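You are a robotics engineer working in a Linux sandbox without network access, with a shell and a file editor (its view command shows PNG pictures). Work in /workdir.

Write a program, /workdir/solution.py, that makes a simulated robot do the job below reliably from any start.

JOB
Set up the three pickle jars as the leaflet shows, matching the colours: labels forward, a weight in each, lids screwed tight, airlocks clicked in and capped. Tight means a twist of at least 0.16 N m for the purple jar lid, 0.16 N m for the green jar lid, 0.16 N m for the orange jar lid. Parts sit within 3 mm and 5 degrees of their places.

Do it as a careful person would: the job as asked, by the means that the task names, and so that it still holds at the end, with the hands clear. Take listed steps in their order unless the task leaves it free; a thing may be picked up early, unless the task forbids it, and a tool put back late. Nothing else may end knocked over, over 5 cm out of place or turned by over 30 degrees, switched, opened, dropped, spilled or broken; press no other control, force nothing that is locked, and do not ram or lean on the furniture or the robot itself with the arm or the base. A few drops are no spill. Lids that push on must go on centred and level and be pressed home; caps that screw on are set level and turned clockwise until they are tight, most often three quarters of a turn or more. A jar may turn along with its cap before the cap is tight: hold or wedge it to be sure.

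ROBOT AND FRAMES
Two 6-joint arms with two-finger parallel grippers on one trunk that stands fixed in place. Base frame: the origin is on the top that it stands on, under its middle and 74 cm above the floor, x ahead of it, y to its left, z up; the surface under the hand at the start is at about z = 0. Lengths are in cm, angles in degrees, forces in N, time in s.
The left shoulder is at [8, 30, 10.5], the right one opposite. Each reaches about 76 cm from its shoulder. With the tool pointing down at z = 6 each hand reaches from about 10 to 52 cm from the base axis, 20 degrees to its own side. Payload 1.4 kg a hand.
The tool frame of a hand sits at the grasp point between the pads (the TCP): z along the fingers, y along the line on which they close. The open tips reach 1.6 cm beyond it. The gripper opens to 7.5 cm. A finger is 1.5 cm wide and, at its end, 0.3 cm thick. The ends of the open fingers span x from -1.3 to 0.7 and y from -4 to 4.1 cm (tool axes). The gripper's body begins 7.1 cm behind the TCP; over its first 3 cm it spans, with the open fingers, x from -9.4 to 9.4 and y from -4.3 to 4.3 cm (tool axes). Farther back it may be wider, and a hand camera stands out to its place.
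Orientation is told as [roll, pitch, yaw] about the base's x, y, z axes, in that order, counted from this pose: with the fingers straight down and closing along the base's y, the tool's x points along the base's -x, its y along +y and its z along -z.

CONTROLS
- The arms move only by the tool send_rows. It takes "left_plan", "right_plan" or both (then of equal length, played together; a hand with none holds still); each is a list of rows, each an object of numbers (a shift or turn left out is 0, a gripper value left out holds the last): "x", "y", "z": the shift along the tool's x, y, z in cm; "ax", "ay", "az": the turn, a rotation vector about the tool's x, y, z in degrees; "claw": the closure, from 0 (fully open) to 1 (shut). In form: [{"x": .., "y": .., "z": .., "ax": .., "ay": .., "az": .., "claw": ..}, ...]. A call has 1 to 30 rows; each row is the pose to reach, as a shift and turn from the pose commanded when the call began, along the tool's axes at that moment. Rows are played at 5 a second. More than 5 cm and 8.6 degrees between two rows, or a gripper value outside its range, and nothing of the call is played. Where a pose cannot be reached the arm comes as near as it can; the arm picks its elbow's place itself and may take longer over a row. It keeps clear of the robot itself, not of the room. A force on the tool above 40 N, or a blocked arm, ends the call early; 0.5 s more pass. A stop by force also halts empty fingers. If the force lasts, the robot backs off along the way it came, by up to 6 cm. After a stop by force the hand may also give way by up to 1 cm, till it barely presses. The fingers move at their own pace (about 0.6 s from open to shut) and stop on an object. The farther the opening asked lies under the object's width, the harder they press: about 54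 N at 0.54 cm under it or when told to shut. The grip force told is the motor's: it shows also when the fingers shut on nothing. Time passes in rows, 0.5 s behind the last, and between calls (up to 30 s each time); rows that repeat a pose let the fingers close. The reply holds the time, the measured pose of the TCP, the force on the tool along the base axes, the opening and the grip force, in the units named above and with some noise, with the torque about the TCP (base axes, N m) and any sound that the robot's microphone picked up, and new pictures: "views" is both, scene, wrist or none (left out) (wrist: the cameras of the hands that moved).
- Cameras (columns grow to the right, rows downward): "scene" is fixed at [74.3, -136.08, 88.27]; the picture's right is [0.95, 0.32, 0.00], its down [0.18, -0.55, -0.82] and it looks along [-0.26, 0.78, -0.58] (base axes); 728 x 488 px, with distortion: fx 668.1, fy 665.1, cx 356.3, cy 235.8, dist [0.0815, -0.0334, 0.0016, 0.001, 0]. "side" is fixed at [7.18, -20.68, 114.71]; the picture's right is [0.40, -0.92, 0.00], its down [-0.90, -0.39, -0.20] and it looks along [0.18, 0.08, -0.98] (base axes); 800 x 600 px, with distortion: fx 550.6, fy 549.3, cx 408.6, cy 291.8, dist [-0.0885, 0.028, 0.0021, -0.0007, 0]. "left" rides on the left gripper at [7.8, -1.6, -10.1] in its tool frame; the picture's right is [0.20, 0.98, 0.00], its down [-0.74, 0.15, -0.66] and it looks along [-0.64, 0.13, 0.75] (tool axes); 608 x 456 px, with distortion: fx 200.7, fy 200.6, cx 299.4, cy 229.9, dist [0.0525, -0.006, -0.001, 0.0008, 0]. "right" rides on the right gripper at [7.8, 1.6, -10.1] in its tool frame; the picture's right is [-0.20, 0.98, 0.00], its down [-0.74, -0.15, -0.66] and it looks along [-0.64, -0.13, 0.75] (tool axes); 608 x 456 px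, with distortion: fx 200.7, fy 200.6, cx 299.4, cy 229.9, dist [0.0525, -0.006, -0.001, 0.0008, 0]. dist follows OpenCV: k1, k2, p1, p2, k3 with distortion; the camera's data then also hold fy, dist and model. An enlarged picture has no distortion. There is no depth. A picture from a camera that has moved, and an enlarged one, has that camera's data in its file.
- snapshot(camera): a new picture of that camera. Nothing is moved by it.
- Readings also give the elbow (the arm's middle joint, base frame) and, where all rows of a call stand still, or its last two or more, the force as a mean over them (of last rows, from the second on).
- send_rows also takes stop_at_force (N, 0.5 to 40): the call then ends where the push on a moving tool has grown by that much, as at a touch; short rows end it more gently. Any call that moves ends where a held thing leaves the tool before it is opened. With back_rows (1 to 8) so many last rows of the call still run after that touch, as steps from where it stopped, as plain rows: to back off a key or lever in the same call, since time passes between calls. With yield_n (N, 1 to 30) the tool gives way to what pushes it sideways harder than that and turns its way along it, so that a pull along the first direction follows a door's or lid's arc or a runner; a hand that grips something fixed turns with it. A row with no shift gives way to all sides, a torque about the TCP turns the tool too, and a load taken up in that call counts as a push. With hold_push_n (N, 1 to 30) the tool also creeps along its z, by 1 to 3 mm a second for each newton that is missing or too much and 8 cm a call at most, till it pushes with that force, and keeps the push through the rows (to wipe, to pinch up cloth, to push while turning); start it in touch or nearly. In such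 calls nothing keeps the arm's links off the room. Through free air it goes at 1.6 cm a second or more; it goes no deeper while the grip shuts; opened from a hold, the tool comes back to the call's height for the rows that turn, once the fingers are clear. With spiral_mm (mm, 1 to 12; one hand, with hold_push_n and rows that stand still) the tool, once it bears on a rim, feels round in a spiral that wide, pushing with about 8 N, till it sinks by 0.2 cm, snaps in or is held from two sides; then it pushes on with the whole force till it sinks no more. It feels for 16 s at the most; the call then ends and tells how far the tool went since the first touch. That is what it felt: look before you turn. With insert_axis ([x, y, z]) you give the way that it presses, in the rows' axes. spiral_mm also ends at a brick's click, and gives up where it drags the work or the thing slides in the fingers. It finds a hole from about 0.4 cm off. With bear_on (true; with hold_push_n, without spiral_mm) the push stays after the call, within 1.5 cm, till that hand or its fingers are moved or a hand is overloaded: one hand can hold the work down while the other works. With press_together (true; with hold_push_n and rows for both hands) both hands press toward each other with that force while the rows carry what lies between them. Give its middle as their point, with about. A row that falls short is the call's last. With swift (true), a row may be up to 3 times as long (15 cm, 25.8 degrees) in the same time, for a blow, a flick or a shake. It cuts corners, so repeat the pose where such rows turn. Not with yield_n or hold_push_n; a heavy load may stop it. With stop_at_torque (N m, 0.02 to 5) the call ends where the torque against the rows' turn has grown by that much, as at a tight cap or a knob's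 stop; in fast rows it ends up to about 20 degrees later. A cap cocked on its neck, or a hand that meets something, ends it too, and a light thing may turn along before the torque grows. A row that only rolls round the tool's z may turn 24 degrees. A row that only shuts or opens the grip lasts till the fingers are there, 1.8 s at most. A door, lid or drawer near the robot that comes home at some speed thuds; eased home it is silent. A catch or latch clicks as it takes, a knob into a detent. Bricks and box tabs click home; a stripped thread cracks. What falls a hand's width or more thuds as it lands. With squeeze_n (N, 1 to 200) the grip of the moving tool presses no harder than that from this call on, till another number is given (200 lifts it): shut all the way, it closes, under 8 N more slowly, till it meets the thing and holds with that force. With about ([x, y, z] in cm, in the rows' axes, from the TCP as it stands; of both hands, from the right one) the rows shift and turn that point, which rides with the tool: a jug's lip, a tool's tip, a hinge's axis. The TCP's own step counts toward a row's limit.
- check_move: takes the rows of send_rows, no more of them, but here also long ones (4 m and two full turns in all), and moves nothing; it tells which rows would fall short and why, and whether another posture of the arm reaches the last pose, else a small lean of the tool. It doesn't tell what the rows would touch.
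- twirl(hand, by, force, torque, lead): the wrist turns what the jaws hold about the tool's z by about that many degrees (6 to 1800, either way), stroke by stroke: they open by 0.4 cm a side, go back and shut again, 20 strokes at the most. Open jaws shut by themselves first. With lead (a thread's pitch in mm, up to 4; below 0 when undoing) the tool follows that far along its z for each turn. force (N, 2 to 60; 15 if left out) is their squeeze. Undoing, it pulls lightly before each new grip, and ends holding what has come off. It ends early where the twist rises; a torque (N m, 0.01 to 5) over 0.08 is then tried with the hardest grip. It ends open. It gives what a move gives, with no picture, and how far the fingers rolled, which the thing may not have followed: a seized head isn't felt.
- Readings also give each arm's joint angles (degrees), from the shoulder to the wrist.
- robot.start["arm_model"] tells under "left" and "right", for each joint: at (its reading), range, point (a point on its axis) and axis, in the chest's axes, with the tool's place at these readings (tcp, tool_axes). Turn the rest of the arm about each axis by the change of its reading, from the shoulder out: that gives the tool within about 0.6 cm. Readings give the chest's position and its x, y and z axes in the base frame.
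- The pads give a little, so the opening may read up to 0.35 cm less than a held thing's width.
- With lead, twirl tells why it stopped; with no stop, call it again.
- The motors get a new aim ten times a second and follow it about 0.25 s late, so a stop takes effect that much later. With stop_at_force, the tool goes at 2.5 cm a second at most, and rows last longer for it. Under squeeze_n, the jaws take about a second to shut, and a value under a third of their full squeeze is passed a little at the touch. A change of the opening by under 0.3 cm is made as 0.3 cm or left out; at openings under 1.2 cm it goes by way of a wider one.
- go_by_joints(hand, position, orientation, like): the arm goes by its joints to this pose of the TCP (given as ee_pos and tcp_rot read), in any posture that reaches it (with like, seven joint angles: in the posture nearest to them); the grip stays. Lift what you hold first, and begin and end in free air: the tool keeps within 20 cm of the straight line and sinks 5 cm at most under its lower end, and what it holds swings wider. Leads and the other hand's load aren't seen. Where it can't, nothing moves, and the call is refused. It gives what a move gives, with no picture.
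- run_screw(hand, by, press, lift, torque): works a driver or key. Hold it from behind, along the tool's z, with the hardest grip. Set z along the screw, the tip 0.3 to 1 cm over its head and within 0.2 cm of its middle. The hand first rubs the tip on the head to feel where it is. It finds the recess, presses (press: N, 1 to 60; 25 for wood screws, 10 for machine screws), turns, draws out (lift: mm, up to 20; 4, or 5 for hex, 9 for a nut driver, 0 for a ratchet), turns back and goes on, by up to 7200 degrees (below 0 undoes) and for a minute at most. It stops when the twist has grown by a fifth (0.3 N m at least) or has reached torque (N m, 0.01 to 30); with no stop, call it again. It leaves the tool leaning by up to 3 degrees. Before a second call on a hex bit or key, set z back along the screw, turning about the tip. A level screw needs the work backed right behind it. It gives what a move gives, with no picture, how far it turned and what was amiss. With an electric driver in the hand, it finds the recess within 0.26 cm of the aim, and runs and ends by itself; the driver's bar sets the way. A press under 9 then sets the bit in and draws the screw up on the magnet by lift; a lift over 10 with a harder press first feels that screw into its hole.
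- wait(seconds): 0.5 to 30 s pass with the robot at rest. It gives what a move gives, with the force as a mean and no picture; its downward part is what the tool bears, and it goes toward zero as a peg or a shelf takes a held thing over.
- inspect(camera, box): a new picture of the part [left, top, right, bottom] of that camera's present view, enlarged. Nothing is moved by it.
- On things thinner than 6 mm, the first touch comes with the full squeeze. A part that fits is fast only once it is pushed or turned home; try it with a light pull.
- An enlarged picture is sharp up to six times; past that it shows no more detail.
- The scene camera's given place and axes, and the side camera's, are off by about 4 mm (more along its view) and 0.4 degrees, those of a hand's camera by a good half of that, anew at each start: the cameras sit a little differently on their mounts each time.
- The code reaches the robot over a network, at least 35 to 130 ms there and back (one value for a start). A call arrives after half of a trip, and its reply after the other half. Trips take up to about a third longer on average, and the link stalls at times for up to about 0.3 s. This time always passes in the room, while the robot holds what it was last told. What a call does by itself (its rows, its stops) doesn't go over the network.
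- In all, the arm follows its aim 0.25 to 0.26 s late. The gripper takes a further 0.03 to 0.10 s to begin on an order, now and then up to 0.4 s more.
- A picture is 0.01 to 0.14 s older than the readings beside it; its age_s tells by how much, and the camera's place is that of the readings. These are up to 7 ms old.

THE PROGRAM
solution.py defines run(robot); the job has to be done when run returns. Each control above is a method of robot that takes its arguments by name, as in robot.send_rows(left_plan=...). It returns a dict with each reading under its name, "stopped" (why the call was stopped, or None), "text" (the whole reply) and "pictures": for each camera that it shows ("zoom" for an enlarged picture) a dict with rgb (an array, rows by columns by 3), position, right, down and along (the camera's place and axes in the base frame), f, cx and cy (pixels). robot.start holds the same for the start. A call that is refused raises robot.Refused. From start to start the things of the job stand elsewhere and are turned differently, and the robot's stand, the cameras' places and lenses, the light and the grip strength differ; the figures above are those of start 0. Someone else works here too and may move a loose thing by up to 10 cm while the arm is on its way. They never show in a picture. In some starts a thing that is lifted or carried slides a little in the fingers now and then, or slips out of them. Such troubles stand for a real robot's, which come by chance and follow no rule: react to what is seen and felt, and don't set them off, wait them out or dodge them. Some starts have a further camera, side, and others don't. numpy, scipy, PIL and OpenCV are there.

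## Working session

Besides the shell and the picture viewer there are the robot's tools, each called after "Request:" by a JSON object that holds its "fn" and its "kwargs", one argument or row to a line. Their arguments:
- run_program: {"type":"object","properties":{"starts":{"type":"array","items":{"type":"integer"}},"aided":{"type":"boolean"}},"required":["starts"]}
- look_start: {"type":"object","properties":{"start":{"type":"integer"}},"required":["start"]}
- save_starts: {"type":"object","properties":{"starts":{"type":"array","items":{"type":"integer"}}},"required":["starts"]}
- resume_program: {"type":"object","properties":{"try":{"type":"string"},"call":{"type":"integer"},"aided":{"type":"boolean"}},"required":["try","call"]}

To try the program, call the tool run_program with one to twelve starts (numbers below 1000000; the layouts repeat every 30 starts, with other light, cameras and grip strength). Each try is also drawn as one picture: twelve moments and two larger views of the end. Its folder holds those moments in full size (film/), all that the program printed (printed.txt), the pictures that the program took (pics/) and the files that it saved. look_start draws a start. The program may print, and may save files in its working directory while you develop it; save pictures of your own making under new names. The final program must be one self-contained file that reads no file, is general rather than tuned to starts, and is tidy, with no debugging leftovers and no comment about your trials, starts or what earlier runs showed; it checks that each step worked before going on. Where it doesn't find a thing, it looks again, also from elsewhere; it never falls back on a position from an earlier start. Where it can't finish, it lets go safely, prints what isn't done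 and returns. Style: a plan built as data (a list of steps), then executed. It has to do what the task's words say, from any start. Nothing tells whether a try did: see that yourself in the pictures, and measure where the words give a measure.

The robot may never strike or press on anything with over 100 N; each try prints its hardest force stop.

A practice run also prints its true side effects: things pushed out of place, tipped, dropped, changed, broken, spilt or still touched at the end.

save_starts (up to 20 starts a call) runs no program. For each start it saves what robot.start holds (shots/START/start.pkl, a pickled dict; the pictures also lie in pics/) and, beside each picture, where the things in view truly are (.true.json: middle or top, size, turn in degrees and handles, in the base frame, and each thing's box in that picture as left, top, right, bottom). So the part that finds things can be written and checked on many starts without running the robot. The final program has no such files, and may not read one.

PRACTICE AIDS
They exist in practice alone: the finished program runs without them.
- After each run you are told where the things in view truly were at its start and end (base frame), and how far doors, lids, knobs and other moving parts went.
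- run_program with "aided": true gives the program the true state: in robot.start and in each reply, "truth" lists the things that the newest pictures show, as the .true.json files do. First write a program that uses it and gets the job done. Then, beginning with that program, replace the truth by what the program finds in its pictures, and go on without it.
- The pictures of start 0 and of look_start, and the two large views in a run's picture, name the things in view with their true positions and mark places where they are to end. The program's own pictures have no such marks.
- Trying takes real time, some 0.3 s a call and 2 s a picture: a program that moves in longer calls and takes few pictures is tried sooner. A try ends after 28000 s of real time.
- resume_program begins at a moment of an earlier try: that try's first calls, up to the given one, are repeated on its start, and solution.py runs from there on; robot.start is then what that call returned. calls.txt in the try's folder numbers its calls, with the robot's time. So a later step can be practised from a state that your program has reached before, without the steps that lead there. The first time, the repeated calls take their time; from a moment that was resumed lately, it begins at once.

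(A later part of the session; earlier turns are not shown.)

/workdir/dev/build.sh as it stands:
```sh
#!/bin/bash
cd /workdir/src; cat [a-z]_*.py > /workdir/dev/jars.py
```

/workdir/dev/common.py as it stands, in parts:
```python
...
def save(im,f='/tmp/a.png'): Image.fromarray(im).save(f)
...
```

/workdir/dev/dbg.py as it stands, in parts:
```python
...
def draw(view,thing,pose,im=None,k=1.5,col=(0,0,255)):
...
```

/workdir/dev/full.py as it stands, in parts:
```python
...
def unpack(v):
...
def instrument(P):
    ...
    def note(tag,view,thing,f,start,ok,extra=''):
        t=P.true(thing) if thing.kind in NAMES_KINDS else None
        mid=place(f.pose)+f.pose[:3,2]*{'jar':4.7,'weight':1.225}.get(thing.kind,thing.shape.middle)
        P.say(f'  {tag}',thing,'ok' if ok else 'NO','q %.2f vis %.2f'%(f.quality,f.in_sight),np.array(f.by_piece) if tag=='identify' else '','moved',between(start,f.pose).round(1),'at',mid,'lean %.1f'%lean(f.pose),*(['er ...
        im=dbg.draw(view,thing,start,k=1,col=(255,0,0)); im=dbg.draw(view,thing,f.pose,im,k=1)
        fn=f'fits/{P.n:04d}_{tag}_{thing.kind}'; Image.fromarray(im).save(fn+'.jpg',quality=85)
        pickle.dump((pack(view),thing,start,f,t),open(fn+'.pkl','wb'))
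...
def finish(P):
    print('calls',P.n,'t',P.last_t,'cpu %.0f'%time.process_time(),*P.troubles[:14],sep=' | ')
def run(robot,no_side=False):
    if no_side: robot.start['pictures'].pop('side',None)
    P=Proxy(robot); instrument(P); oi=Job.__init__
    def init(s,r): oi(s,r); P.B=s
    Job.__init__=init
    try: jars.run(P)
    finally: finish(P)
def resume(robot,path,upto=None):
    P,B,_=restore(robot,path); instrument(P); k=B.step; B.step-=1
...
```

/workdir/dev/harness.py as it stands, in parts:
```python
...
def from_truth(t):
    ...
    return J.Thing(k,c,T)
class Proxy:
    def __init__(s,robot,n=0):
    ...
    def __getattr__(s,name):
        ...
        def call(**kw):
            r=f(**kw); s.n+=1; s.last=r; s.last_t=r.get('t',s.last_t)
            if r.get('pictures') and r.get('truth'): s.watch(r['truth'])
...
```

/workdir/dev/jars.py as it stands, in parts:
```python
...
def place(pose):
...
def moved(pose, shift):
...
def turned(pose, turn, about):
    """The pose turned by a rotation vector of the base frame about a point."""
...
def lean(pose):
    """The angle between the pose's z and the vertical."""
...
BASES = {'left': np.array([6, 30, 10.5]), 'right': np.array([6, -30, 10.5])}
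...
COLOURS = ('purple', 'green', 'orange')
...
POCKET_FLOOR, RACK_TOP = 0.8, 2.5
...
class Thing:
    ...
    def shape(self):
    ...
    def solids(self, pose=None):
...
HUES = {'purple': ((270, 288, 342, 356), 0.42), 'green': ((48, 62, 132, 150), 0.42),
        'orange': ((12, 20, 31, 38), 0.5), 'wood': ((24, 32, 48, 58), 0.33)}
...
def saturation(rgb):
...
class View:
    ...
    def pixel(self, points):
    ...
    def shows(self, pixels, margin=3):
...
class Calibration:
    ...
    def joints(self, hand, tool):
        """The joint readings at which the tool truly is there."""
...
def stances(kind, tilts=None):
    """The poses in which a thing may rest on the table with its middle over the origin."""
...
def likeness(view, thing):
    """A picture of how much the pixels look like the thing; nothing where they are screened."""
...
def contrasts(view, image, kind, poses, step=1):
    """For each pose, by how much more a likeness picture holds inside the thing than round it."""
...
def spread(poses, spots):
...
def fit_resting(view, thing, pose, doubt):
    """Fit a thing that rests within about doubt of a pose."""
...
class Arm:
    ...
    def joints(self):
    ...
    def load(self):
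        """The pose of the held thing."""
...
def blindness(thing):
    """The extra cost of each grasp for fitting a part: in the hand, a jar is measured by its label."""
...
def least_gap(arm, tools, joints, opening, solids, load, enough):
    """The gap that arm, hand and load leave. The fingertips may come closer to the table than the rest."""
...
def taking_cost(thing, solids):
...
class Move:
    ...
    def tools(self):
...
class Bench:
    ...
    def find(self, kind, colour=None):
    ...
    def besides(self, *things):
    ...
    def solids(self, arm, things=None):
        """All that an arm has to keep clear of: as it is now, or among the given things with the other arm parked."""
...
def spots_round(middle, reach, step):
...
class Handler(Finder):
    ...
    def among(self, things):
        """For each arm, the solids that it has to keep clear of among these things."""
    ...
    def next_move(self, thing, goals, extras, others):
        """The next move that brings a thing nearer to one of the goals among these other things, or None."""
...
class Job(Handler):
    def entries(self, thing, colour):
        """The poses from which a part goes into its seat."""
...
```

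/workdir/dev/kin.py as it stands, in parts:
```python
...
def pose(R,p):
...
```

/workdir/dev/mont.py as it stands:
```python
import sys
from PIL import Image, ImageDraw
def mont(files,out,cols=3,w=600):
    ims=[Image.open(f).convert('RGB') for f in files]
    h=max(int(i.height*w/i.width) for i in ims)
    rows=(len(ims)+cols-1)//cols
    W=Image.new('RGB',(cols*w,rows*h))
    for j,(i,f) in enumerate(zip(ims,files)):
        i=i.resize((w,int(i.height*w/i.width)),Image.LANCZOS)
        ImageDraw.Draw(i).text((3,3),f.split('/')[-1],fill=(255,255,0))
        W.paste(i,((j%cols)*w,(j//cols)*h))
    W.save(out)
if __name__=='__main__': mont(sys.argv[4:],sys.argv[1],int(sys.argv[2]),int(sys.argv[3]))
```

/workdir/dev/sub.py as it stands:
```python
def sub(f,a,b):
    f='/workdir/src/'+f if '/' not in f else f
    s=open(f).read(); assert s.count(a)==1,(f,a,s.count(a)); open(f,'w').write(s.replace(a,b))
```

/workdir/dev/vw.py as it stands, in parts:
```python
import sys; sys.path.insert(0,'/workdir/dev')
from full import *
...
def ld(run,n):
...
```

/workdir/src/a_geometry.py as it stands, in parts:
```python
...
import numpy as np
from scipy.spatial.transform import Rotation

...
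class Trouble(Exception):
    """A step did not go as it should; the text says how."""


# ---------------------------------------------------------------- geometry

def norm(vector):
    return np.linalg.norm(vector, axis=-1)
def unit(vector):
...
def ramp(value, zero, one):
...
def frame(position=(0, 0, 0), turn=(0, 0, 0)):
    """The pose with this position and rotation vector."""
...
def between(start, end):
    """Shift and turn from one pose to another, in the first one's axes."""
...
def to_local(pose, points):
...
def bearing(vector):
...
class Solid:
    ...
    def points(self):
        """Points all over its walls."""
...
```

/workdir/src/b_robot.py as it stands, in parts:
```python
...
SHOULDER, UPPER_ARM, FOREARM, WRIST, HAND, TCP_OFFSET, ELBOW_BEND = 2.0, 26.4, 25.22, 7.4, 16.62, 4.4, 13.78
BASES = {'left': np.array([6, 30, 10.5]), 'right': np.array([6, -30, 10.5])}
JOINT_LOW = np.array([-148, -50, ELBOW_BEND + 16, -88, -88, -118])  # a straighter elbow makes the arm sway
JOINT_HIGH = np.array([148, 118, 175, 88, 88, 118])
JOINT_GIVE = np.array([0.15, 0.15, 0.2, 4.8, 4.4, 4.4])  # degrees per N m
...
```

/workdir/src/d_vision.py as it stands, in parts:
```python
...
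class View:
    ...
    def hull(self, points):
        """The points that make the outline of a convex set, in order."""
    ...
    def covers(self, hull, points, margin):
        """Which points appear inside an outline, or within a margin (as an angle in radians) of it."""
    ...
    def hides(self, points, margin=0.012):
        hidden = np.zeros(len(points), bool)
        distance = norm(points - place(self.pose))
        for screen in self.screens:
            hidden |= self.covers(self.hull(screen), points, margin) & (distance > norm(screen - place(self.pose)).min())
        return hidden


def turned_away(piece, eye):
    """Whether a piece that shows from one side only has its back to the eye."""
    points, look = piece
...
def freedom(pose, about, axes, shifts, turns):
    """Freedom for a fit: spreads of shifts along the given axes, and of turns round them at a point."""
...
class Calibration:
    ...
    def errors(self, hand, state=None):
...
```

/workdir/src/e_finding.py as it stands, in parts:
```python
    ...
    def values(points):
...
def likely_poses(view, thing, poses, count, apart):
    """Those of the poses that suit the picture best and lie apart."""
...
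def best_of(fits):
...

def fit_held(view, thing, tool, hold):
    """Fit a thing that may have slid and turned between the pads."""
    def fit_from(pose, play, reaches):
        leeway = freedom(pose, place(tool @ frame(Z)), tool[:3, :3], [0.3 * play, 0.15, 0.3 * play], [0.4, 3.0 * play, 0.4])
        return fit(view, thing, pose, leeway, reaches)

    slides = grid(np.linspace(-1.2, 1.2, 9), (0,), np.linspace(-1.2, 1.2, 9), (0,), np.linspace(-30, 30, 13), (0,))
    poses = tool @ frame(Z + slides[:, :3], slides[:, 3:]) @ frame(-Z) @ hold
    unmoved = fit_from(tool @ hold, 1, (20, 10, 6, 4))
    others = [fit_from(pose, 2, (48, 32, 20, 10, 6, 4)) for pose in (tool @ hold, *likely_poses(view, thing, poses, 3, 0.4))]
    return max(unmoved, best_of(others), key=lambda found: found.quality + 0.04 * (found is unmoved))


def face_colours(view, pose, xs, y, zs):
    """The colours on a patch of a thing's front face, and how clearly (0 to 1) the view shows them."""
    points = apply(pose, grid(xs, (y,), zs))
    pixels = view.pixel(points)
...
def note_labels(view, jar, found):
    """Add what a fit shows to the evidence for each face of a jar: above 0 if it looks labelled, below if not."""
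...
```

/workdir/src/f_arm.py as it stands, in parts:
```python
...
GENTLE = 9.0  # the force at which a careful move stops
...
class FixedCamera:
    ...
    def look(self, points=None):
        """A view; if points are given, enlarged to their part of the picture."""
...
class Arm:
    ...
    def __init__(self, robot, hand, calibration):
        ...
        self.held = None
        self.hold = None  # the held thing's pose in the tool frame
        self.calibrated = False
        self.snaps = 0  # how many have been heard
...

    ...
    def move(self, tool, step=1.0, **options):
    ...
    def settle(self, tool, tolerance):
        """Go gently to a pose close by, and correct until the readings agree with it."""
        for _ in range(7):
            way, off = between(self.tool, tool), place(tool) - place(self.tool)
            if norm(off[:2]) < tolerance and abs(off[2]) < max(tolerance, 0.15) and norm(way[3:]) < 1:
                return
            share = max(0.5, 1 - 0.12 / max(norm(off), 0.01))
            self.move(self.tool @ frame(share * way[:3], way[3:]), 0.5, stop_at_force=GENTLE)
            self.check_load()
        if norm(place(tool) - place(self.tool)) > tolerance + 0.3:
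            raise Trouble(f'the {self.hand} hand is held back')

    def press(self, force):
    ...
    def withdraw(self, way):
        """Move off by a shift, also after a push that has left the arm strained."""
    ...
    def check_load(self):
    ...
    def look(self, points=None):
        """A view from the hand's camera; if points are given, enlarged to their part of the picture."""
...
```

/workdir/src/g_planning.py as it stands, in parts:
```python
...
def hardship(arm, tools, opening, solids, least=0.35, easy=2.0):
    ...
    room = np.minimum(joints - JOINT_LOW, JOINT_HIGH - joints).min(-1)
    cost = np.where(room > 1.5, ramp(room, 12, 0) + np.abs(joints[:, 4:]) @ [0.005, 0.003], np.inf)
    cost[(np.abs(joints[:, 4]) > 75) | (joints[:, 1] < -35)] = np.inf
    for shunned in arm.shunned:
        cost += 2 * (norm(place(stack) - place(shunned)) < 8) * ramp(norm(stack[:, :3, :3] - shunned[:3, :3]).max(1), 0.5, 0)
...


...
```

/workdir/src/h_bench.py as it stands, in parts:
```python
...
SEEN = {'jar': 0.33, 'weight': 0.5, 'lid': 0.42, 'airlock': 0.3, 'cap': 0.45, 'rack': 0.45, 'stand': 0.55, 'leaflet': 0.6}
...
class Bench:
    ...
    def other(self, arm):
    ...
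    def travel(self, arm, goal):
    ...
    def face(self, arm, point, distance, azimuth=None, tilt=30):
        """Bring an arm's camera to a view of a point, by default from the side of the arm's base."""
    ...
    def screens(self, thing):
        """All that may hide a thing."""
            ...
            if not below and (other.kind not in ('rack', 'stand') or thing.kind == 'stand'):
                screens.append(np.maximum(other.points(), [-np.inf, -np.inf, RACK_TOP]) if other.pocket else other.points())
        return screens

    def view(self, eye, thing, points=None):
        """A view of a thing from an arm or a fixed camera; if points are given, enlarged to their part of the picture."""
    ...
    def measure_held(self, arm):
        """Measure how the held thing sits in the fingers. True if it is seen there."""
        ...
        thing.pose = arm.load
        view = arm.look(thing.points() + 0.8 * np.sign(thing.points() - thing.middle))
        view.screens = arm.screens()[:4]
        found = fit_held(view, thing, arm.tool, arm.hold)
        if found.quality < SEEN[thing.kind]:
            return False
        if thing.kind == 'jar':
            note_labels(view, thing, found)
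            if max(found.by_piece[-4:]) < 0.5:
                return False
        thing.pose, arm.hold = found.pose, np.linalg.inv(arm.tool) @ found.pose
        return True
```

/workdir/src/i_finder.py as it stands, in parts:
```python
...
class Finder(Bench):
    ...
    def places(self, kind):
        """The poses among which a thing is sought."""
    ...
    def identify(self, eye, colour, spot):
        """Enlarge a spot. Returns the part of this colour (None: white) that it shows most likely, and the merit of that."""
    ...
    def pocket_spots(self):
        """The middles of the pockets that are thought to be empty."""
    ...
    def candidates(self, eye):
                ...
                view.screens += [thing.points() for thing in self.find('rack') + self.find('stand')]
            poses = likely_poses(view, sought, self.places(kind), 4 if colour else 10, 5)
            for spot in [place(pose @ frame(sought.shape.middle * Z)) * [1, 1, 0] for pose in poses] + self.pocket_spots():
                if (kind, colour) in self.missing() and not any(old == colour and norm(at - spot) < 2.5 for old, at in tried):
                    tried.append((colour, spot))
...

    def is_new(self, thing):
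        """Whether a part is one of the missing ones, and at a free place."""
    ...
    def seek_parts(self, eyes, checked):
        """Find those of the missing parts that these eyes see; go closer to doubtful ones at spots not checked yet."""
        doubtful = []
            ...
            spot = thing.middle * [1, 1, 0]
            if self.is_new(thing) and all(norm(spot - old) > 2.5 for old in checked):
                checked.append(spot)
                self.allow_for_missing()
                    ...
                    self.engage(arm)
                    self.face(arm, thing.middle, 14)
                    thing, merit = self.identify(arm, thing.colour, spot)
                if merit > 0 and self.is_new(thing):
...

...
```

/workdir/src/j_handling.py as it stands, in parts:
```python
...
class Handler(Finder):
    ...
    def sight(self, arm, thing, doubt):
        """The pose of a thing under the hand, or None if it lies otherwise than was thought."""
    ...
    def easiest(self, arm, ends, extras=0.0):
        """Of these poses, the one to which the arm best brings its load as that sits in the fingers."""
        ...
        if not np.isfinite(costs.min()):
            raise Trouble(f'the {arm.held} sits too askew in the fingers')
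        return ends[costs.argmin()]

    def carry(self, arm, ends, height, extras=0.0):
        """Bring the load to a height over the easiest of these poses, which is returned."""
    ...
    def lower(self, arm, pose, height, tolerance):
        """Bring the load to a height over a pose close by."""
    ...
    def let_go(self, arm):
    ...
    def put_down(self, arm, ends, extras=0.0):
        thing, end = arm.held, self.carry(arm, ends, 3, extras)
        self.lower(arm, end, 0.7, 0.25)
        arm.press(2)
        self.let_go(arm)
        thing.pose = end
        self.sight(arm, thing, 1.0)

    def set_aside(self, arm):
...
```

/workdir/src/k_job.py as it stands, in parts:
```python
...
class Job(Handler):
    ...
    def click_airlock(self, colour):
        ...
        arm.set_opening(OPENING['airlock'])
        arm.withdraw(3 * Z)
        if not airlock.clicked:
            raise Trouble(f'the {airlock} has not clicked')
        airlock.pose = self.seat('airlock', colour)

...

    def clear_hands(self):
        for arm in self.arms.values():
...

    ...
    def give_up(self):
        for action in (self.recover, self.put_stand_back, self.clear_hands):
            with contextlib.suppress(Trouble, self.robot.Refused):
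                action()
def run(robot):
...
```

```bash
cd /workdir/runs/027_start2/fits && python ../../../dev/mont.py /tmp/m.png 3 480 0037_identify_airlock.jpg 0072_identify_airlock.jpg 0093_identify_airlock.jpg 1463_identify_airlock.jpg 2094_measure_airlock.jpg 3055_identify_airlock.jpg 3067_identify_airlock.jpg 3069_identify_airlock.jpg 0086_identify_airlock.jpg
```

```text
(no output)
```

View /tmp/m.png

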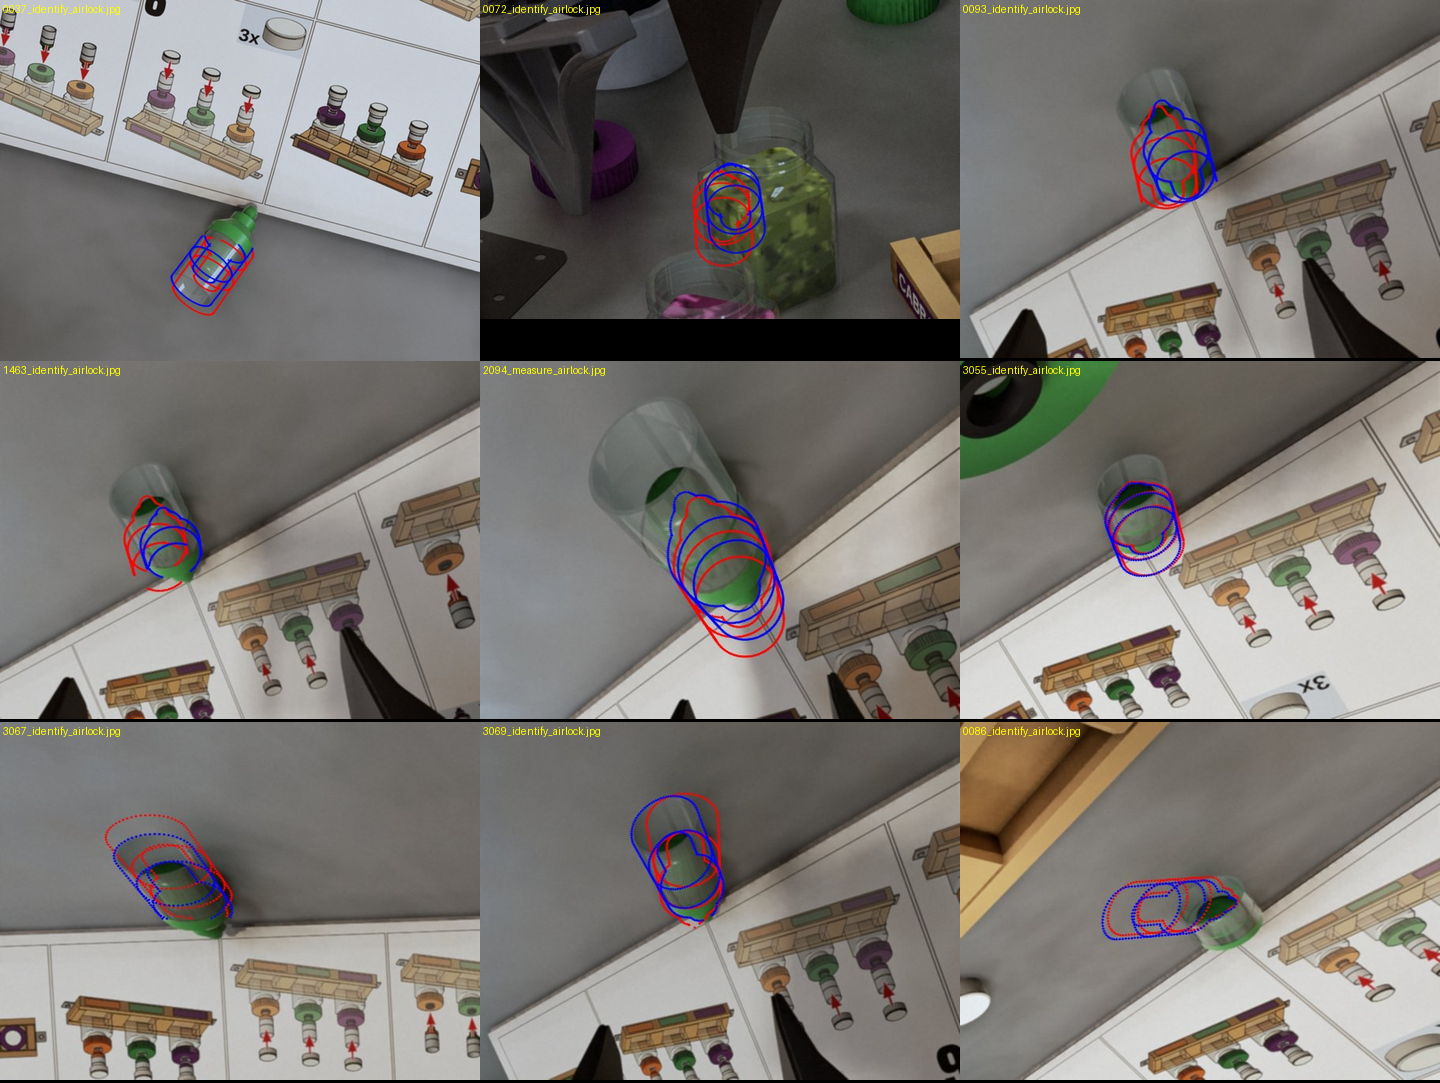

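```bash
cd /workdir/dev && cat vw.py; cat > /tmp/k1.py <<'EOF'
import sys; sys.path.insert(0,'/workdir/dev')
from vw import *
def case(run,cp,kind,colour,pocket):
    n,B,_=pickle.load(open(glob.glob(f'/workdir/runs/{run}/cp_{cp}_*')[0],'rb')); arm=B.arms['right']
    parts=[t for t in B.find(kind) if t.loose and t.colour in(None,colour)]
    th=min(parts,key=lambda thing: taking_cost(thing, B.among(B.besides(thing))))
    mv=B.next_move(th,B.entries(th,pocket),blindness(th),B.besides(th))
    print(run,th,'cost',mv.cost,mv.final,180-lean(mv.tools))
    sol=B.solids(arm,B.besides(th))
    for dz in (0,3,RISE[kind]):
        t=moved(mv.tools[1],dz*Z); j=arm.calibration.joints('right',t[None])
        g=[least_gap(arm,t[None],j,OPENING[kind],[s],None,3.0)[0] for s in sol]; k=int(np.argmin(g))
        print('  ',dz,j.round(),'gap %.2f'%g[k],place(sol[k].pose),sol[k].half)
case('027_start7','13','airlock','green','green'); case('027_start7','16','cap',None,'green')
EOF
python /tmp/k1.py
```

```text
import sys; sys.path.insert(0,'/workdir/dev')
from full import *
import glob
def ld(run,n):
    f=glob.glob(f'/workdir/runs/{run}/fits/{n:04d}_*.pkl')[0]; v,th,start,fi,t=pickle.load(open(f,'rb')); return unpack(v),th,start,fi,t
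def crop(v,th,pose,k=2,gamma=0.6,m=25):
    px=v.pixel(th.points(pose)); x0,y0=np.maximum(px.min(0)-m,0).astype(int); x1,y1=(px.max(0)+m).astype(int)
    im=(255*(np.clip(v.image,0,255)/255)**gamma).astype(np.uint8)
    return cv2.resize(im[y0:y1,x0:x1],None,fx=k,fy=k,interpolation=cv2.INTER_CUBIC)
027_start7 green airlock cost 6.0413514788300695 True [17.46 75.  ]
   0 [[  55.  -22.  153.   29.   75. -106.]] gap 2.15 [ 31.9 -15.    9.7] [2.95 2.95 0.9 ]
   3 [[  55.  -26.  148.   38.   75. -106.]] gap 2.90 [ 31.9 -15.    9.7] [2.95 2.95 0.9 ]
   4.5 [[  55.  -27.  145.   42.   75. -106.]] gap 3.00 [0. 0. 3.] [4.8 4.8 3. ]
027_start7 cap cost 3.425359843689016 True [14.99 15.  ]
   0 [[11. -5. 92. 77.  0.  4.]] gap 1.66 [ 31.97 -24.97  14.5 ] [1.5 1.5 2.5]
   3 [[11. -3. 83. 84.  0.  4.]] gap 3.00 [0. 0. 3.] [4.8 4.8 3. ]
   4.0 [[11. -2. 79. 86.  0.  4.]] gap 3.00 [0. 0. 3.] [4.8 4.8 3. ]
```

```bash
cd /workdir/dev && cat > /tmp/e3.py <<'EOF'
import sys; sys.path.insert(0,'/workdir/dev')
from sub import sub
sub('b_robot.py','''JOINT_LOW = np.array([-148, -50, ELBOW_BEND + 16, -88, -88, -118])  # a straighter elbow makes the arm sway
JOINT_HIGH = np.array([148, 118, 175, 88, 88, 118])''','''JOINT_LOW = np.array([-148, -40, ELBOW_BEND + 15, -88, -80, -118])  # a straighter elbow makes the arm sway
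JOINT_HIGH = np.array([148, 118, 175, 88, 80, 118])''')
sub('g_planning.py','''    cost = np.where(room > 1.5, ramp(room, 12, 0) + np.abs(joints[:, 4:]) @ [0.005, 0.003], np.inf)
    cost[(np.abs(joints[:, 4]) > 75) | (joints[:, 1] < -35)] = np.inf
''','''    cost = np.where(room > min(14 * least, 5), 1.5 * ramp(room, 15, 0) + np.abs(joints[:, 4:]) @ [0.005, 0.003], np.inf)
''')
sub('a_geometry.py','from scipy.spatial.transform','from scipy.spatial import ConvexHull\nfrom scipy.spatial.transform')
sub('d_vision.py','''        hidden = np.zeros(len(points), bool)
        distance = norm(points - place(self.pose))
        for screen in self.screens:
            hidden |= self.covers(self.hull(screen), points, margin) & (distance > norm(screen - place(self.pose)).min())
        return hidden
''','''        hidden = np.zeros(len(points), bool)
        for screen in self.screens:
            covered = self.covers(self.hull(screen), points, margin)
            if covered.any():
                walls = ConvexHull(screen).equations
                outward = walls[(points @ walls[:, :3].T + walls[:, 3]).argmax(1), :3]
                hidden |= covered & ((outward * unit(place(self.pose) - points)).sum(1) < 0.25)
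        return hidden
''')
sub('e_finding.py','''    return max(unmoved, best_of(others), key=lambda found: found.quality + 0.04 * (found is unmoved))
''','''
    def merit(found):
        slid = between(pads, found.pose @ np.linalg.inv(tool @ hold) @ pads)
        return (found.quality * ramp(found.in_sight, 0, unmoved.in_sight + 1e-9) + 0.03 * (found is unmoved)
                - 0.03 * norm(slid[:3]) - 0.004 * norm(slid[3:]))

    return max([unmoved, *others], key=merit)
''')
sub('e_finding.py','''    def fit_from(pose, play, reaches):
        leeway = freedom(pose, place(tool @ frame(Z)), ''','''    pads = tool @ frame(Z)

    def fit_from(pose, play, reaches):
        leeway = freedom(pose, place(pads), ''')
sub('e_finding.py',"poses = tool @ frame(Z + slides[:, :3], slides[:, 3:]) @ frame(-Z) @ hold","poses = pads @ frame(slides[:, :3], slides[:, 3:]) @ frame(-Z) @ hold")
EOF
python /tmp/e3.py && bash build.sh && cat > heldtest.py <<'EOF'
from vw import *
from multiprocessing import Pool
MOUNT={}
for r in sys.argv[2:]:
  for d in glob.glob(f'/workdir/runs/{r}*'):
    cp=sorted(glob.glob(d+'/cp_0*'))
    if cp:
      n,B,_=pickle.load(open(cp[0],'rb')); e=B.calibration.errors('right'); MOUNT[d.split('/')[-1]]=frame(e[12:15],e[15:])@B.calibration.mounts['right']
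def terr(th,pose,t):
    mid=place(pose)+pose[:3,2]*{'jar':4.7,'weight':1.225}.get(th.kind,th.shape.middle); return norm(mid-t['centre']),abs(lean(pose)-t['tilt'])
def one(fn):
    v,th,s,f,t=pickle.load(open(fn,'rb')); v=unpack(v); name=fn.split('/')[3]+' '+fn.split('/')[-1][:4]
    th=Thing(th.kind,th.colour,s); tool=v.pose@np.linalg.inv(MOUNT[fn.split('/')[3]])
    if not t or abs(to_local(tool,place(s@frame(th.shape.grip_z*Z)))[1])>0.7: return None
    g=fit_held(v,th,tool,np.linalg.inv(tool)@s); rng=np.random.default_rng(1); res=[]
    e0,e1=terr(th,s,t),terr(th,g.pose,t)
    for k in range(3):
        d=rng.uniform(-1,1,3)*[0.7,0.7,10]
        res.append(fit_held(v,th,tool,frame(Z+[d[0],0,d[1]],d[2]*Y)@frame(-Z)@np.linalg.inv(tool)@g.pose))
    e=np.array([between(g.pose,r.pose) for r in res])
    if th.kind!='jar': e[:,5]=0
    bad=e1[0]>0.6 or e1[1]>4
    return th.kind,f"{name} {str(th):14s} q {g.quality:.2f} before {e0[0]:.1f}/{e0[1]:.0f} after {e1[0]:.1f}/{e1[1]:.0f} miss "+' '.join(f'{norm(x[:3]):.1f}/{norm(x[3:]):.0f}({r.quality:.2f})' for x,r in zip(e,res) if norm(x[:3])>0.2 or norm(x[3:])>3),sum(norm(e[:,:3])>0.2),bad,e1
if __name__=='__main__':
    fs=[f for r in MOUNT for f in sorted(glob.glob(f'/workdir/runs/{r}/fits/*measure_held_{sys.argv[1]}.pkl'))]
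    with Pool(2) as p: out=[o for o in p.map(one,fs) if o]
    for k in sorted({o[0] for o in out}): print(k,sum(o[0]==k for o in out),'bad',sum(o[3] for o in out if o[0]==k),'misses',sum(o[2] for o in out if o[0]==k),'median/90% err',np.percentile([o[4] for o in out if o[0]==k],[50,90],axis=0).ravel())
    print('\n'.join(o[1] for o in out if o[2] or o[3])[:6000])
EOF
OMP_NUM_THREADS=1 timeout 570 python heldtest.py '*' 027
```

```text
airlock 47 bad 9 misses 3 median/90% err [ 0.25  0.87  0.44 21.66]
cap 31 bad 8 misses 19 median/90% err [ 0.3   0.84  2.22 45.54]
jar 66 bad 6 misses 8 median/90% err [0.29 0.4  0.5  1.14]
lid 36 bad 2 misses 0 median/90% err [0.28 0.56 0.43 0.84]
stand 4 bad 0 misses 0 median/90% err [0.2  0.32 0.27 0.74]
weight 38 bad 3 misses 0 median/90% err [0.26 1.02 0.44 2.15]
027_start20 0299 green jar      q 0.60 before 0.4/1 after 0.3/0 miss 0.5/3(0.56)
027_start20 0323 green jar      q 0.99 before 0.7/0 after 0.8/2 miss 
027_start20 0370 purple jar     q 0.44 before 0.5/0 after 0.8/0 miss 0.9/9(0.41) 0.4/1(0.46)
027_start20 0372 purple jar     q 0.56 before 0.4/0 after 0.5/0 miss 1.1/9(0.49)
027_start20 0390 purple jar     q 0.86 before 0.7/0 after 0.8/0 miss 
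027_start20 0662 purple lid     q 0.60 before 0.6/0 after 0.7/1 miss 
027_start20 0792 green airlock  q 0.44 before 0.2/0 after 0.4/1 miss 0.8/2(0.43) 0.8/2(0.44)
027_start20 0796 green airlock  q 0.53 before 0.4/20 after 0.4/22 miss 
027_start20 0800 green airlock  q 0.54 before 0.3/21 after 0.4/22 miss 
027_start20 0804 green airlock  q 0.53 before 0.3/22 after 0.4/22 miss 
027_start20 0808 green airlock  q 0.54 before 0.4/22 after 0.5/22 miss 
027_start20 0811 green airlock  q 0.54 before 0.4/22 after 0.4/22 miss 
027_start20 0814 green airlock  q 0.54 before 0.4/22 after 0.4/22 miss 
027_start20 0817 green airlock  q 0.53 before 0.4/22 after 0.4/22 miss 
027_start20 0820 green airlock  q 0.54 before 0.4/22 after 0.4/22 miss 
027_start29 0154 orange jar     q 0.67 before 0.6/1 after 0.5/0 miss 0.3/3(0.63)
027_start29 0296 green jar      q 0.32 before 2.8/0 after 2.7/1 miss 2.7/1(0.68) 2.7/1(0.68)
027_start7 0144 purple jar     q 0.55 before 0.6/0 after 0.7/2 miss 0.5/4(0.54)
027_start7 0170 purple jar     q 0.95 before 0.5/1 after 0.6/1 miss 
027_start7 0694 green airlock  q 0.57 before 0.1/0 after 0.1/0 miss 0.3/2(0.52)
027_start7 0791 cap            q 0.44 before 2.3/39 after 2.0/41 miss 1.0/3(0.35)
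027_start7 0794 cap            q 0.43 before 2.3/41 after 1.9/41 miss 0.2/8(0.40)
027_start7 0797 cap            q 0.46 before 2.8/44 after 2.0/41 miss 0.3/15(0.40)
027_start7 0800 cap            q 0.39 before 3.0/46 after 2.2/46 miss 0.6/14(0.39) 0.3/5(0.40) 0.2/3(0.45)
027_start7 0803 cap            q 0.39 before 3.2/46 after 3.0/48 miss 1.3/11(0.41) 1.2/3(0.41)
027_start7 0806 cap            q 0.34 before 3.5/46 after 3.2/47 miss 1.4/8(0.40) 1.2/2(0.40)
027_start7 0809 cap            q 0.35 before 3.7/47 after 3.1/48 miss 1.1/5(0.39) 1.1/1(0.39)
027_start2 1527 orange airlock q 0.48 before 0.8/1 after 0.7/0 miss 
027_start2 1587 weight         q 0.77 before 0.6/0 after 0.9/1 miss 
027_start2 1591 weight         q 0.74 before 0.7/1 after 0.7/1 miss 
027_start2 1770 weight         q 0.79 before 0.9/0 after 0.7/1 miss 
027_start2 1979 purple lid     q 0.57 before 0.6/0 after 0.6/0 miss 
027_start2 3220 cap            q 0.73 before 0.2/1 after 0.2/1 miss 0.3/3(0.72)
027_start2 3224 cap            q 0.73 before 0.2/1 after 0.2/1 miss 0.3/3(0.72)
027_start2 3275 cap            q 0.88 before 2.0/1 after 1.5/1 miss 
027_start2 3278 cap            q 0.67 before 0.4/0 after 0.3/1 miss 0.5/6(0.42) 0.5/6(0.41)
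027_start2 3282 cap            q 0.67 before 0.2/1 after 0.3/1 miss 0.9/3(0.51) 0.8/5(0.51)
027_start2 3292 cap            q 0.68 before 0.2/1 after 0.3/1 miss 0.2/7(0.47) 0.5/5(0.49) 0.5/6(0.49)
```

```bash
cd /workdir/dev && cat > /tmp/e4.py <<'EOF'
import sys; sys.path.insert(0,'/workdir/dev')
from sub import sub
sub('e_finding.py','''def fit_held(view, thing, tool, hold):
    """Fit a thing that may have slid and turned between the pads."""''','''def slide(hold, later):
    """How far a thing has slid and turned at the pads from one hold to another."""
    change = between(frame(Z), later @ np.linalg.inv(hold) @ frame(Z))
    return norm(change[:3]), norm(change[3:])


def fit_held(view, thing, tool, hold, first_hold):
    """Fit a thing that may have slid and turned between the pads."""''')
sub('e_finding.py','''    others = [fit_from(pose, 2, (48, 32, 20, 10, 6, 4)) for pose in (tool @ hold, *likely_poses(view, thing, poses, 3, 0.4))]

    def merit(found):
        slid = between(pads, found.pose @ np.linalg.inv(tool @ hold) @ pads)
        return (found.quality * ramp(found.in_sight, 0, unmoved.in_sight + 1e-9) + 0.03 * (found is unmoved)
                - 0.03 * norm(slid[:3]) - 0.004 * norm(slid[3:]))
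''','''    starts = [*moved(tool @ first_hold, np.outer((0, -0.7, -2), Z)), *likely_poses(view, thing, poses, 3, 0.4)]
    others = [fit_from(pose, 2, (48, 32, 20, 10, 6, 4)) for pose in starts]

    def merit(found):
        shift, turn = slide(first_hold, np.linalg.inv(tool) @ found.pose)
        return found.quality * ramp(found.in_sight, 0, unmoved.in_sight + 1e-9) + 0.03 * (found is unmoved) - 0.03 * shift - 0.005 * turn
''')
sub('f_arm.py','''        self.hold = None  # the held thing's pose in the tool frame
''','''        self.hold = self.first_hold = None  # the held thing's pose in the tool frame: now, and when it was gripped
''')
sub('f_arm.py','''        for _ in range(7):
            way, off = between(self.tool, tool), place(tool) - place(self.tool)
            if norm(off[:2]) < tolerance and abs(off[2]) < max(tolerance, 0.15) and norm(way[3:]) < 1:
                return
            share = max(0.5, 1 - 0.12 / max(norm(off), 0.01))
            self.move(self.tool @ frame(share * way[:3], way[3:]), 0.5, stop_at_force=GENTLE)
            self.check_load()
''','''        stops = 0
        for _ in range(7):
            way, off = between(self.tool, tool), place(tool) - place(self.tool)
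            if stops == 3 or norm(off[:2]) < tolerance and abs(off[2]) < max(tolerance, 0.15) and norm(way[3:]) < 1:
                break
            share = max(0.5, 1 - 0.12 / max(norm(off), 0.01))
            stops += bool(self.move(self.tool @ frame(share * way[:3], way[3:]), 0.5, stop_at_force=GENTLE))
            self.check_load()
''')
sub('h_bench.py','''        view = arm.look(thing.points() + 0.8 * np.sign(thing.points() - thing.middle))
        view.screens = arm.screens()[:4]
        found = fit_held(view, thing, arm.tool, arm.hold)
        if found.quality < SEEN[thing.kind]:
            return False
        if thing.kind == 'jar':
            note_labels(view, thing, found)
            if max(found.by_piece[-4:]) < 0.5:
                return False
        thing.pose, arm.hold = found.pose, np.linalg.inv(arm.tool) @ found.pose
        return True
''','''        view = arm.look(thing.points() + np.sign(thing.points() - thing.middle))
        view.screens = arm.screens()[:4]
        found = fit_held(view, thing, arm.tool, arm.hold, arm.first_hold)
        if found.quality < SEEN[thing.kind]:
            return False
        hold = np.linalg.inv(arm.tool) @ found.pose
        if thing.kind == 'jar':
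            note_labels(view, thing, found)
            if max(found.by_piece[-4:]) < 0.5 and (found.quality < 0.55 or slide(arm.hold, hold)[0] < 0.8):
                return False
        thing.pose, arm.hold = found.pose, hold
        return True
''')
sub('j_handling.py','''        arm.withdraw(3 * Z)
        self.measure_held(arm)
        return True
''','''        arm.first_hold = arm.hold
        arm.withdraw(3 * Z)
        self.measure_held(arm)
        shift, turn = slide(arm.first_hold, arm.hold)
        if shift > 1.0 or turn > 12:
            self.touch_down(arm, seen)
        return arm.held is not None
''')
sub('j_handling.py','''        thing, end = arm.held, self.carry(arm, ends, 3, extras)
        self.lower(arm, end, 0.7, 0.25)
        arm.press(2)
        self.let_go(arm)
        thing.pose = end
        self.sight(arm, thing, 1.0)
''','''        try:
            end = self.carry(arm, ends, 3, extras)
        except Askew:
            arm.hold = arm.first_hold
            end = self.easiest(arm, ends, extras)
            self.travel(arm, moved(end @ np.linalg.inv(arm.hold), 4 * Z))
        self.touch_down(arm, end)

    def touch_down(self, arm, end):
        """Lower the load until it rests on the table at about this pose, and let it go."""
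        thing = arm.held
        with contextlib.suppress(Trouble):
            self.lower(arm, end, 0.7, 0.25)
        arm.press(2)
        self.let_go(arm)
        thing.pose = end
        self.sight(arm, thing, 1.0)
''')
sub('j_handling.py',"raise Trouble(f'the {arm.held} sits too askew in the fingers')","raise Askew(f'the {arm.held} sits too askew in the fingers')")
sub('a_geometry.py','''    """A step did not go as it should; the text says how."""
''','''    """A step did not go as it should; the text says how."""


class Askew(Trouble):
    """The arm cannot make up for the way its load sits in the fingers."""
''')
sub('k_job.py','''        for action in (self.recover, self.put_stand_back, self.clear_hands):
''','''        for action in (self.recover, self.put_stand_back, self.empty_hands, self.clear_hands):
''')
sub('k_job.py','''    def clear_hands(self):''','''    def empty_hands(self):
        """Set down, straight below, whatever is still held."""
        for arm in self.arms.values():
            if arm.held:
                arm.move(moved(arm.tool, -place(arm.tool)[2] * Z), 0.5, stop_at_force=GENTLE)
                self.let_go(arm)

    def clear_hands(self):''')
sub('i_finder.py','''            poses = likely_poses(view, sought, self.places(kind), 4 if colour else 10, 5)
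            for spot in [place(pose @ frame(sought.shape.middle * Z)) * [1, 1, 0] for pose in poses] + self.pocket_spots():
''','''            poses = likely_poses(view, sought, self.places(kind), 3 if colour else 8, 5)
            pockets = [spot for spot in self.pocket_spots() if view.shows(view.pixel(spot)) and eye in self.cameras]
            for spot in [place(pose @ frame(sought.shape.middle * Z)) * [1, 1, 0] for pose in poses] + pockets:
''')
sub('i_finder.py','''            if self.is_new(thing) and all(norm(spot - old) > 2.5 for old in checked):
''','''            looks = sum(norm(spot - old) < 2.5 for old in checked)
            if self.is_new(thing) and looks < (3 if merit > -0.03 else 1):
''')
sub('i_finder.py','''                    self.face(arm, thing.middle, 14)
''','''                    self.face(arm, thing.middle, 14, bearing(spot - BASES[arm.hand]) + (0, 70, -70)[looks], 15)
''')
sub('i_finder.py',"go closer to doubtful ones at spots not checked yet.","go closer to doubtful ones, and note the spots checked.")
sub('/workdir/dev/heldtest.py',"g=fit_held(v,th,tool,np.linalg.inv(tool)@s)","g=fit_held(v,th,tool,*2*[np.linalg.inv(tool)@s])")
sub('/workdir/dev/heldtest.py',"fit_held(v,th,tool,frame(Z+[d[0],0,d[1]],d[2]*Y)@frame(-Z)@np.linalg.inv(tool)@g.pose)","fit_held(v,th,tool,*2*[frame(Z+[d[0],0,d[1]],d[2]*Y)@frame(-Z)@np.linalg.inv(tool)@g.pose])")
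sub('/workdir/dev/harness.py',"            r=f(**kw); s.n+=1;","            if s.n>=CAP: raise Capped\n            r=f(**kw); s.n+=1;")
sub('/workdir/dev/harness.py',"class Proxy:","CAP=1700\nclass Capped(Exception): pass\nclass Proxy:")
sub('/workdir/dev/full.py',"    try: jars.run(P)\n","    try: jars.run(P)\n    except Capped: print('CAPPED')\n")
sub('/workdir/dev/full.py',"'cpu %.0f'%time.process_time(),*P","'cpu %.0f'%time.process_time(),'MB',__import__('resource').getrusage(0).ru_maxrss//1024,*P")
EOF
python /tmp/e4.py && bash build.sh && cat > /tmp/k2.py <<'EOF'
import sys; sys.path.insert(0,'/workdir/dev')
from vw import *
n,B,_=pickle.load(open(glob.glob(f'/workdir/runs/027_start2/cp_00_*')[0],'rb'))
B.things=[t for t in B.things if (t.kind,t.colour)!=('airlock','green')]
for n in (37,85,87,93,97,1463,3055,3067,3069):
    v,th,s,f,t=ld('027_start2',n); B.view=lambda *a:v
    t0=time.process_time(); g,m=B.identify(None,'green',np.array([59.3,-9.8,0]))
    print(n,g,'%.2f'%m,g.middle if g else '',bearing(g.pose[:3,2]) if g else '','%.1f s'%(time.process_time()-t0))
EOF
python /tmp/k2.py
```

```text
37 green airlock 0.10 [ 59.82 -10.11   1.47] -152.0630315108733 1.8 s
85 green jar -0.20 [58.85 -9.01  4.33] -14.627555453512924 1.9 s
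87 green jar -0.22 [58.91 -8.99  4.3 ] -80.4344081405303 1.9 s
93 green airlock -0.29 [60.9 -9.5  1.1] 28.176761163037003 1.1 s
97 green airlock 0.09 [ 59.81 -10.11   1.47] -151.8545717050366 1.9 s
1463 green airlock -0.06 [60.75 -9.25  1.54] 19.241714247130176 1.3 s
3055 green airlock -0.19 [59.64 -9.87  1.5 ] 28.84259752091128 2.6 s
3067 green jar -0.21 [61.02 -9.7   4.49] 3.9985885721788117 1.3 s
3069 green airlock -0.24 [ 59.23 -10.02   1.21] 22.369351595662593 1.5 s
```

```bash
cd /workdir/dev && cat > /tmp/k3.py <<'EOF'
import sys; sys.path.insert(0,'/workdir/dev')
from vw import *
ims=[]
for n in (37,85,87,93,1463,2094,3055,3067,3069):
    v,th,s,f,t=ld('027_start2',n); tt=from_truth(t)
    g=fit_resting(v,tt,tt.pose,0.5); im=likeness(v,tt)
    print(n,'q %.2f vis %.2f'%(g.quality,g.in_sight),np.array(g.by_piece),'contrast %.2f'%contrasts(v,im,'airlock',g.pose[None])[0],'flipped %.2f'%contrasts(v,im,'airlock',spread(turned(g.pose,180*Z,tt.middle)[None],spots_round(0*Z,3,0.4))).max())
    a=dbg.draw(v,tt,g.pose,k=1); px=v.pixel(tt.points(g.pose)); c=px.mean(0).astype(int); x0,y0=np.clip(c-110,0,v.size-220)
    ims.append(np.vstack([a[y0:y0+220,x0:x0+220],np.repeat((np.nan_to_num(im[1:-1,1:-1],nan=0.5)*255).astype(np.uint8)[y0:y0+220,x0:x0+220,None],3,2)]))
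Image.fromarray(np.hstack(ims)).save('/tmp/m.png')
EOF
python /tmp/k3.py
```

```text
37 q 0.00 vis 0.00 [0. 0. 0. 0. 0. 0. 0.] contrast 0.00 flipped 0.00
85 q 0.50 vis 1.00 [0.   0.94 0.42 0.82 0.11 0.7 ] contrast -0.07 flipped 0.40
87 q 0.48 vis 1.00 [0.   0.93 0.41 0.76 0.11 0.68] contrast -0.08 flipped 0.43
93 q 0.61 vis 1.00 [0.94 0.95 0.5  0.41 0.36 0.82] contrast -0.00 flipped 0.18
1463 q 0.61 vis 1.00 [0.94 0.94 0.52 0.45 0.35 0.8 ] contrast -0.01 flipped 0.14
2094 q 0.59 vis 1.00 [0.9  0.93 0.54 0.31 0.27 0.82] contrast -0.05 flipped 0.06
3055 q 0.69 vis 0.01 [0.   0.   0.69 0.   0.   0.   0.  ] contrast 0.00 flipped 0.00
3067 q 0.61 vis 1.00 [0.95 0.9  0.48 0.43 0.35 0.81] contrast 0.06 flipped 0.22
3069 q 0.59 vis 1.00 [0.94 0.92 0.41 0.43 0.37 0.79] contrast 0.04 flipped 0.16
```

View /tmp/m.png

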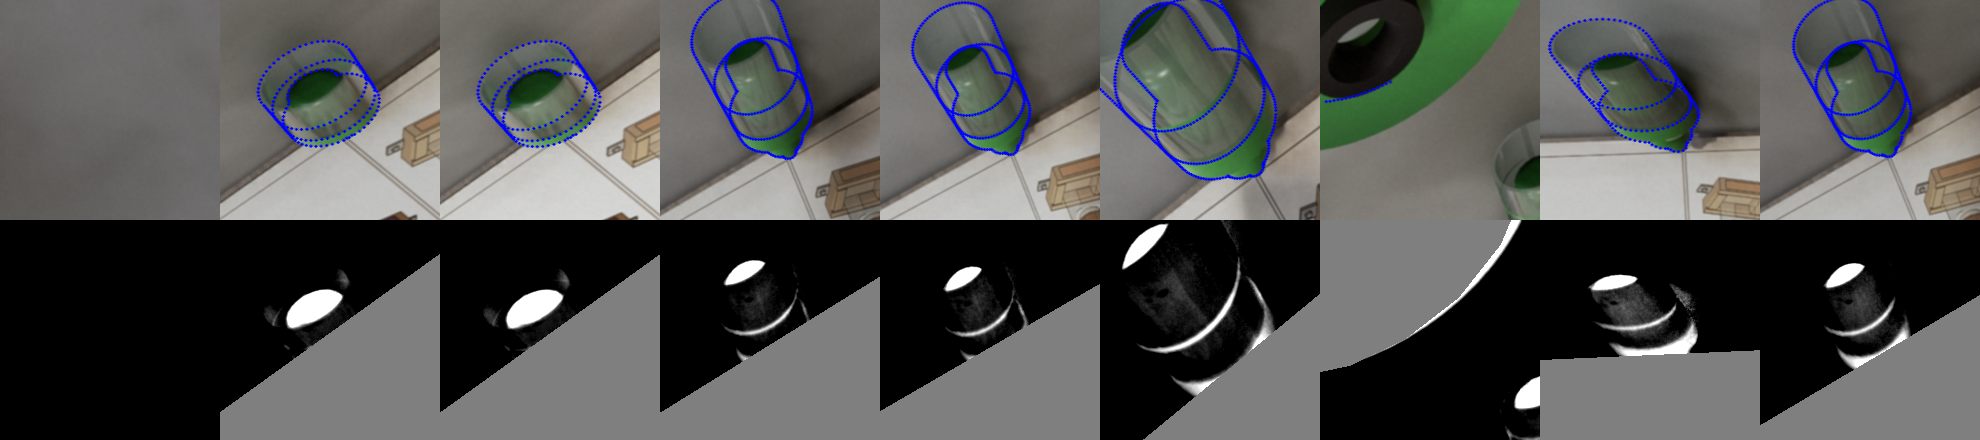

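```bash
cd /workdir/dev && cat > /tmp/e5.py <<'EOF'
import sys; sys.path.insert(0,'/workdir/dev')
from sub import sub
sub('h_bench.py','''                screens.append(np.maximum(other.points(), [-np.inf, -np.inf, RACK_TOP]) if other.pocket else other.points())
''','''                points = other.points()
                if other.kind == 'leaflet':
                    points = points[points[:, 2] > 4]
                screens.append(np.maximum(points, [-np.inf, -np.inf, RACK_TOP]) if other.pocket else points)
''')
EOF
python /tmp/e5.py; bash build.sh; cat > aid.py <<'EOF'
"""identify on saved views that show a lying airlock"""
from vw import *
from multiprocessing import Pool
def tint2(rgb,colour,lo):
    hues,sure=HUES[colour]; hue=cv2.cvtColor(np.float32(rgb),cv2.COLOR_RGB2HSV)[...,0]
    return np.float32(np.interp(hue,hues,(0,1,1,0))*np.interp(saturation(rgb),(lo[0],lo[1],sure),(0,lo[2],1)))
VAR=[(0.14,0.28,0.5),(0.06,0.2,0.6),(0.04,0.16,0.7)]
def one(fn):
    v,th,s,f,t=pickle.load(open(fn,'rb')); v=unpack(v)
    if not t or abs(t['tilt']-90)>5 or t['centre'][2]>1.6: return
    tt=from_truth(t); g=best_of([fit_resting(v,tt,tt.pose,0.6),f if norm(place(f.pose@frame(3.35*Z))-tt.middle)<1.2 and f.quality>0.4 else None])
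    if g.quality<0.35 or g.in_sight<0.6: return
    v.screens=[s[s[:,2]>4] if np.ptp(s,axis=0)[:2].max()>30 and len(s)==272 else s for s in v.screens]
    tt.pose=g.pose; poses=spread(stances('airlock'),spots_round(tt.middle+[0.7,-0.5,0],4,0.4)); r=[]; ot=jars.tint
    for lo in VAR:
        jars.tint=lambda rgb,c:tint2(rgb,c,lo); c=likely_poses(v,tt,poses,6,1.0); jars.tint=ot
        b=best_of(fit_resting(v,tt,p,0.5) for p in c); r.append(int(b is not None and norm(between(b.pose,g.pose)[:3])<0.7 and b.pose[:3,2]@g.pose[:3,2]>0.97))
    return fn.split('/')[3]+' '+fn.split('/')[-1][:12],tt.colour,r
if __name__=='__main__':
    fs=sorted(f for r in sys.argv[1:] for k in('identify','measure') for f in glob.glob(f'/workdir/runs/{r}*/fits/*_{k}_airlock.pkl'))
    s2=[f for f in fs if '027_start2/' in f and 'identify' in f]; fs=[f for f in fs if f not in s2]+s2[::5]; print(len(fs))
    with Pool(2) as p: out=[o for o in p.map(one,fs) if o]
    for c in COLOURS: print(c,sum(o[1]==c for o in out),np.sum([o[2] for o in out if o[1]==c],0))
    print([(o[0],o[2]) for o in out if not o[2][1]][:20])
EOF
OMP_NUM_THREADS=1 timeout 570 python aid.py 027 025
```

```text
629
purple 46 [46 46 46]
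green 180 [ 72 120 145]
orange 57 [54 42 33]
[('025_start0 0261_measure', [0, 0, 0]), ('025_start0 0266_measure', [0, 0, 0]), ('025_start0 0273_measure', [0, 0, 0]), ('025_start0 0278_measure', [1, 0, 0]), ('025_start0 0289_measure', [1, 0, 0]), ('025_start0 0295_measure', [1, 0, 1]), ('025_start0 0439_measure', [1, 0, 0]), ('025_start0 0445_measure', [1, 0, 0]), ('025_start0 1263_identif', [0, 0, 0]), ('027_start2 1472_measure', [1, 0, 0]), ('027_start2 1479_measure', [1, 0, 0]), ('027_start2 1484_measure', [1, 0, 0]), ('027_start2 1490_measure', [1, 0, 0]), ('027_start2 1501_measure', [1, 0, 0]), ('027_start2 1505_measure', [1, 0, 0]), ('027_start2 1512_measure', [1, 0, 0]), ('027_start2 0125_identif', [0, 0, 1]), ('027_start2 0148_identif', [0, 0, 0]), ('027_start2 0189_identif', [0, 0, 0]), ('027_start2 0212_identif', [0, 0, 0])]
```

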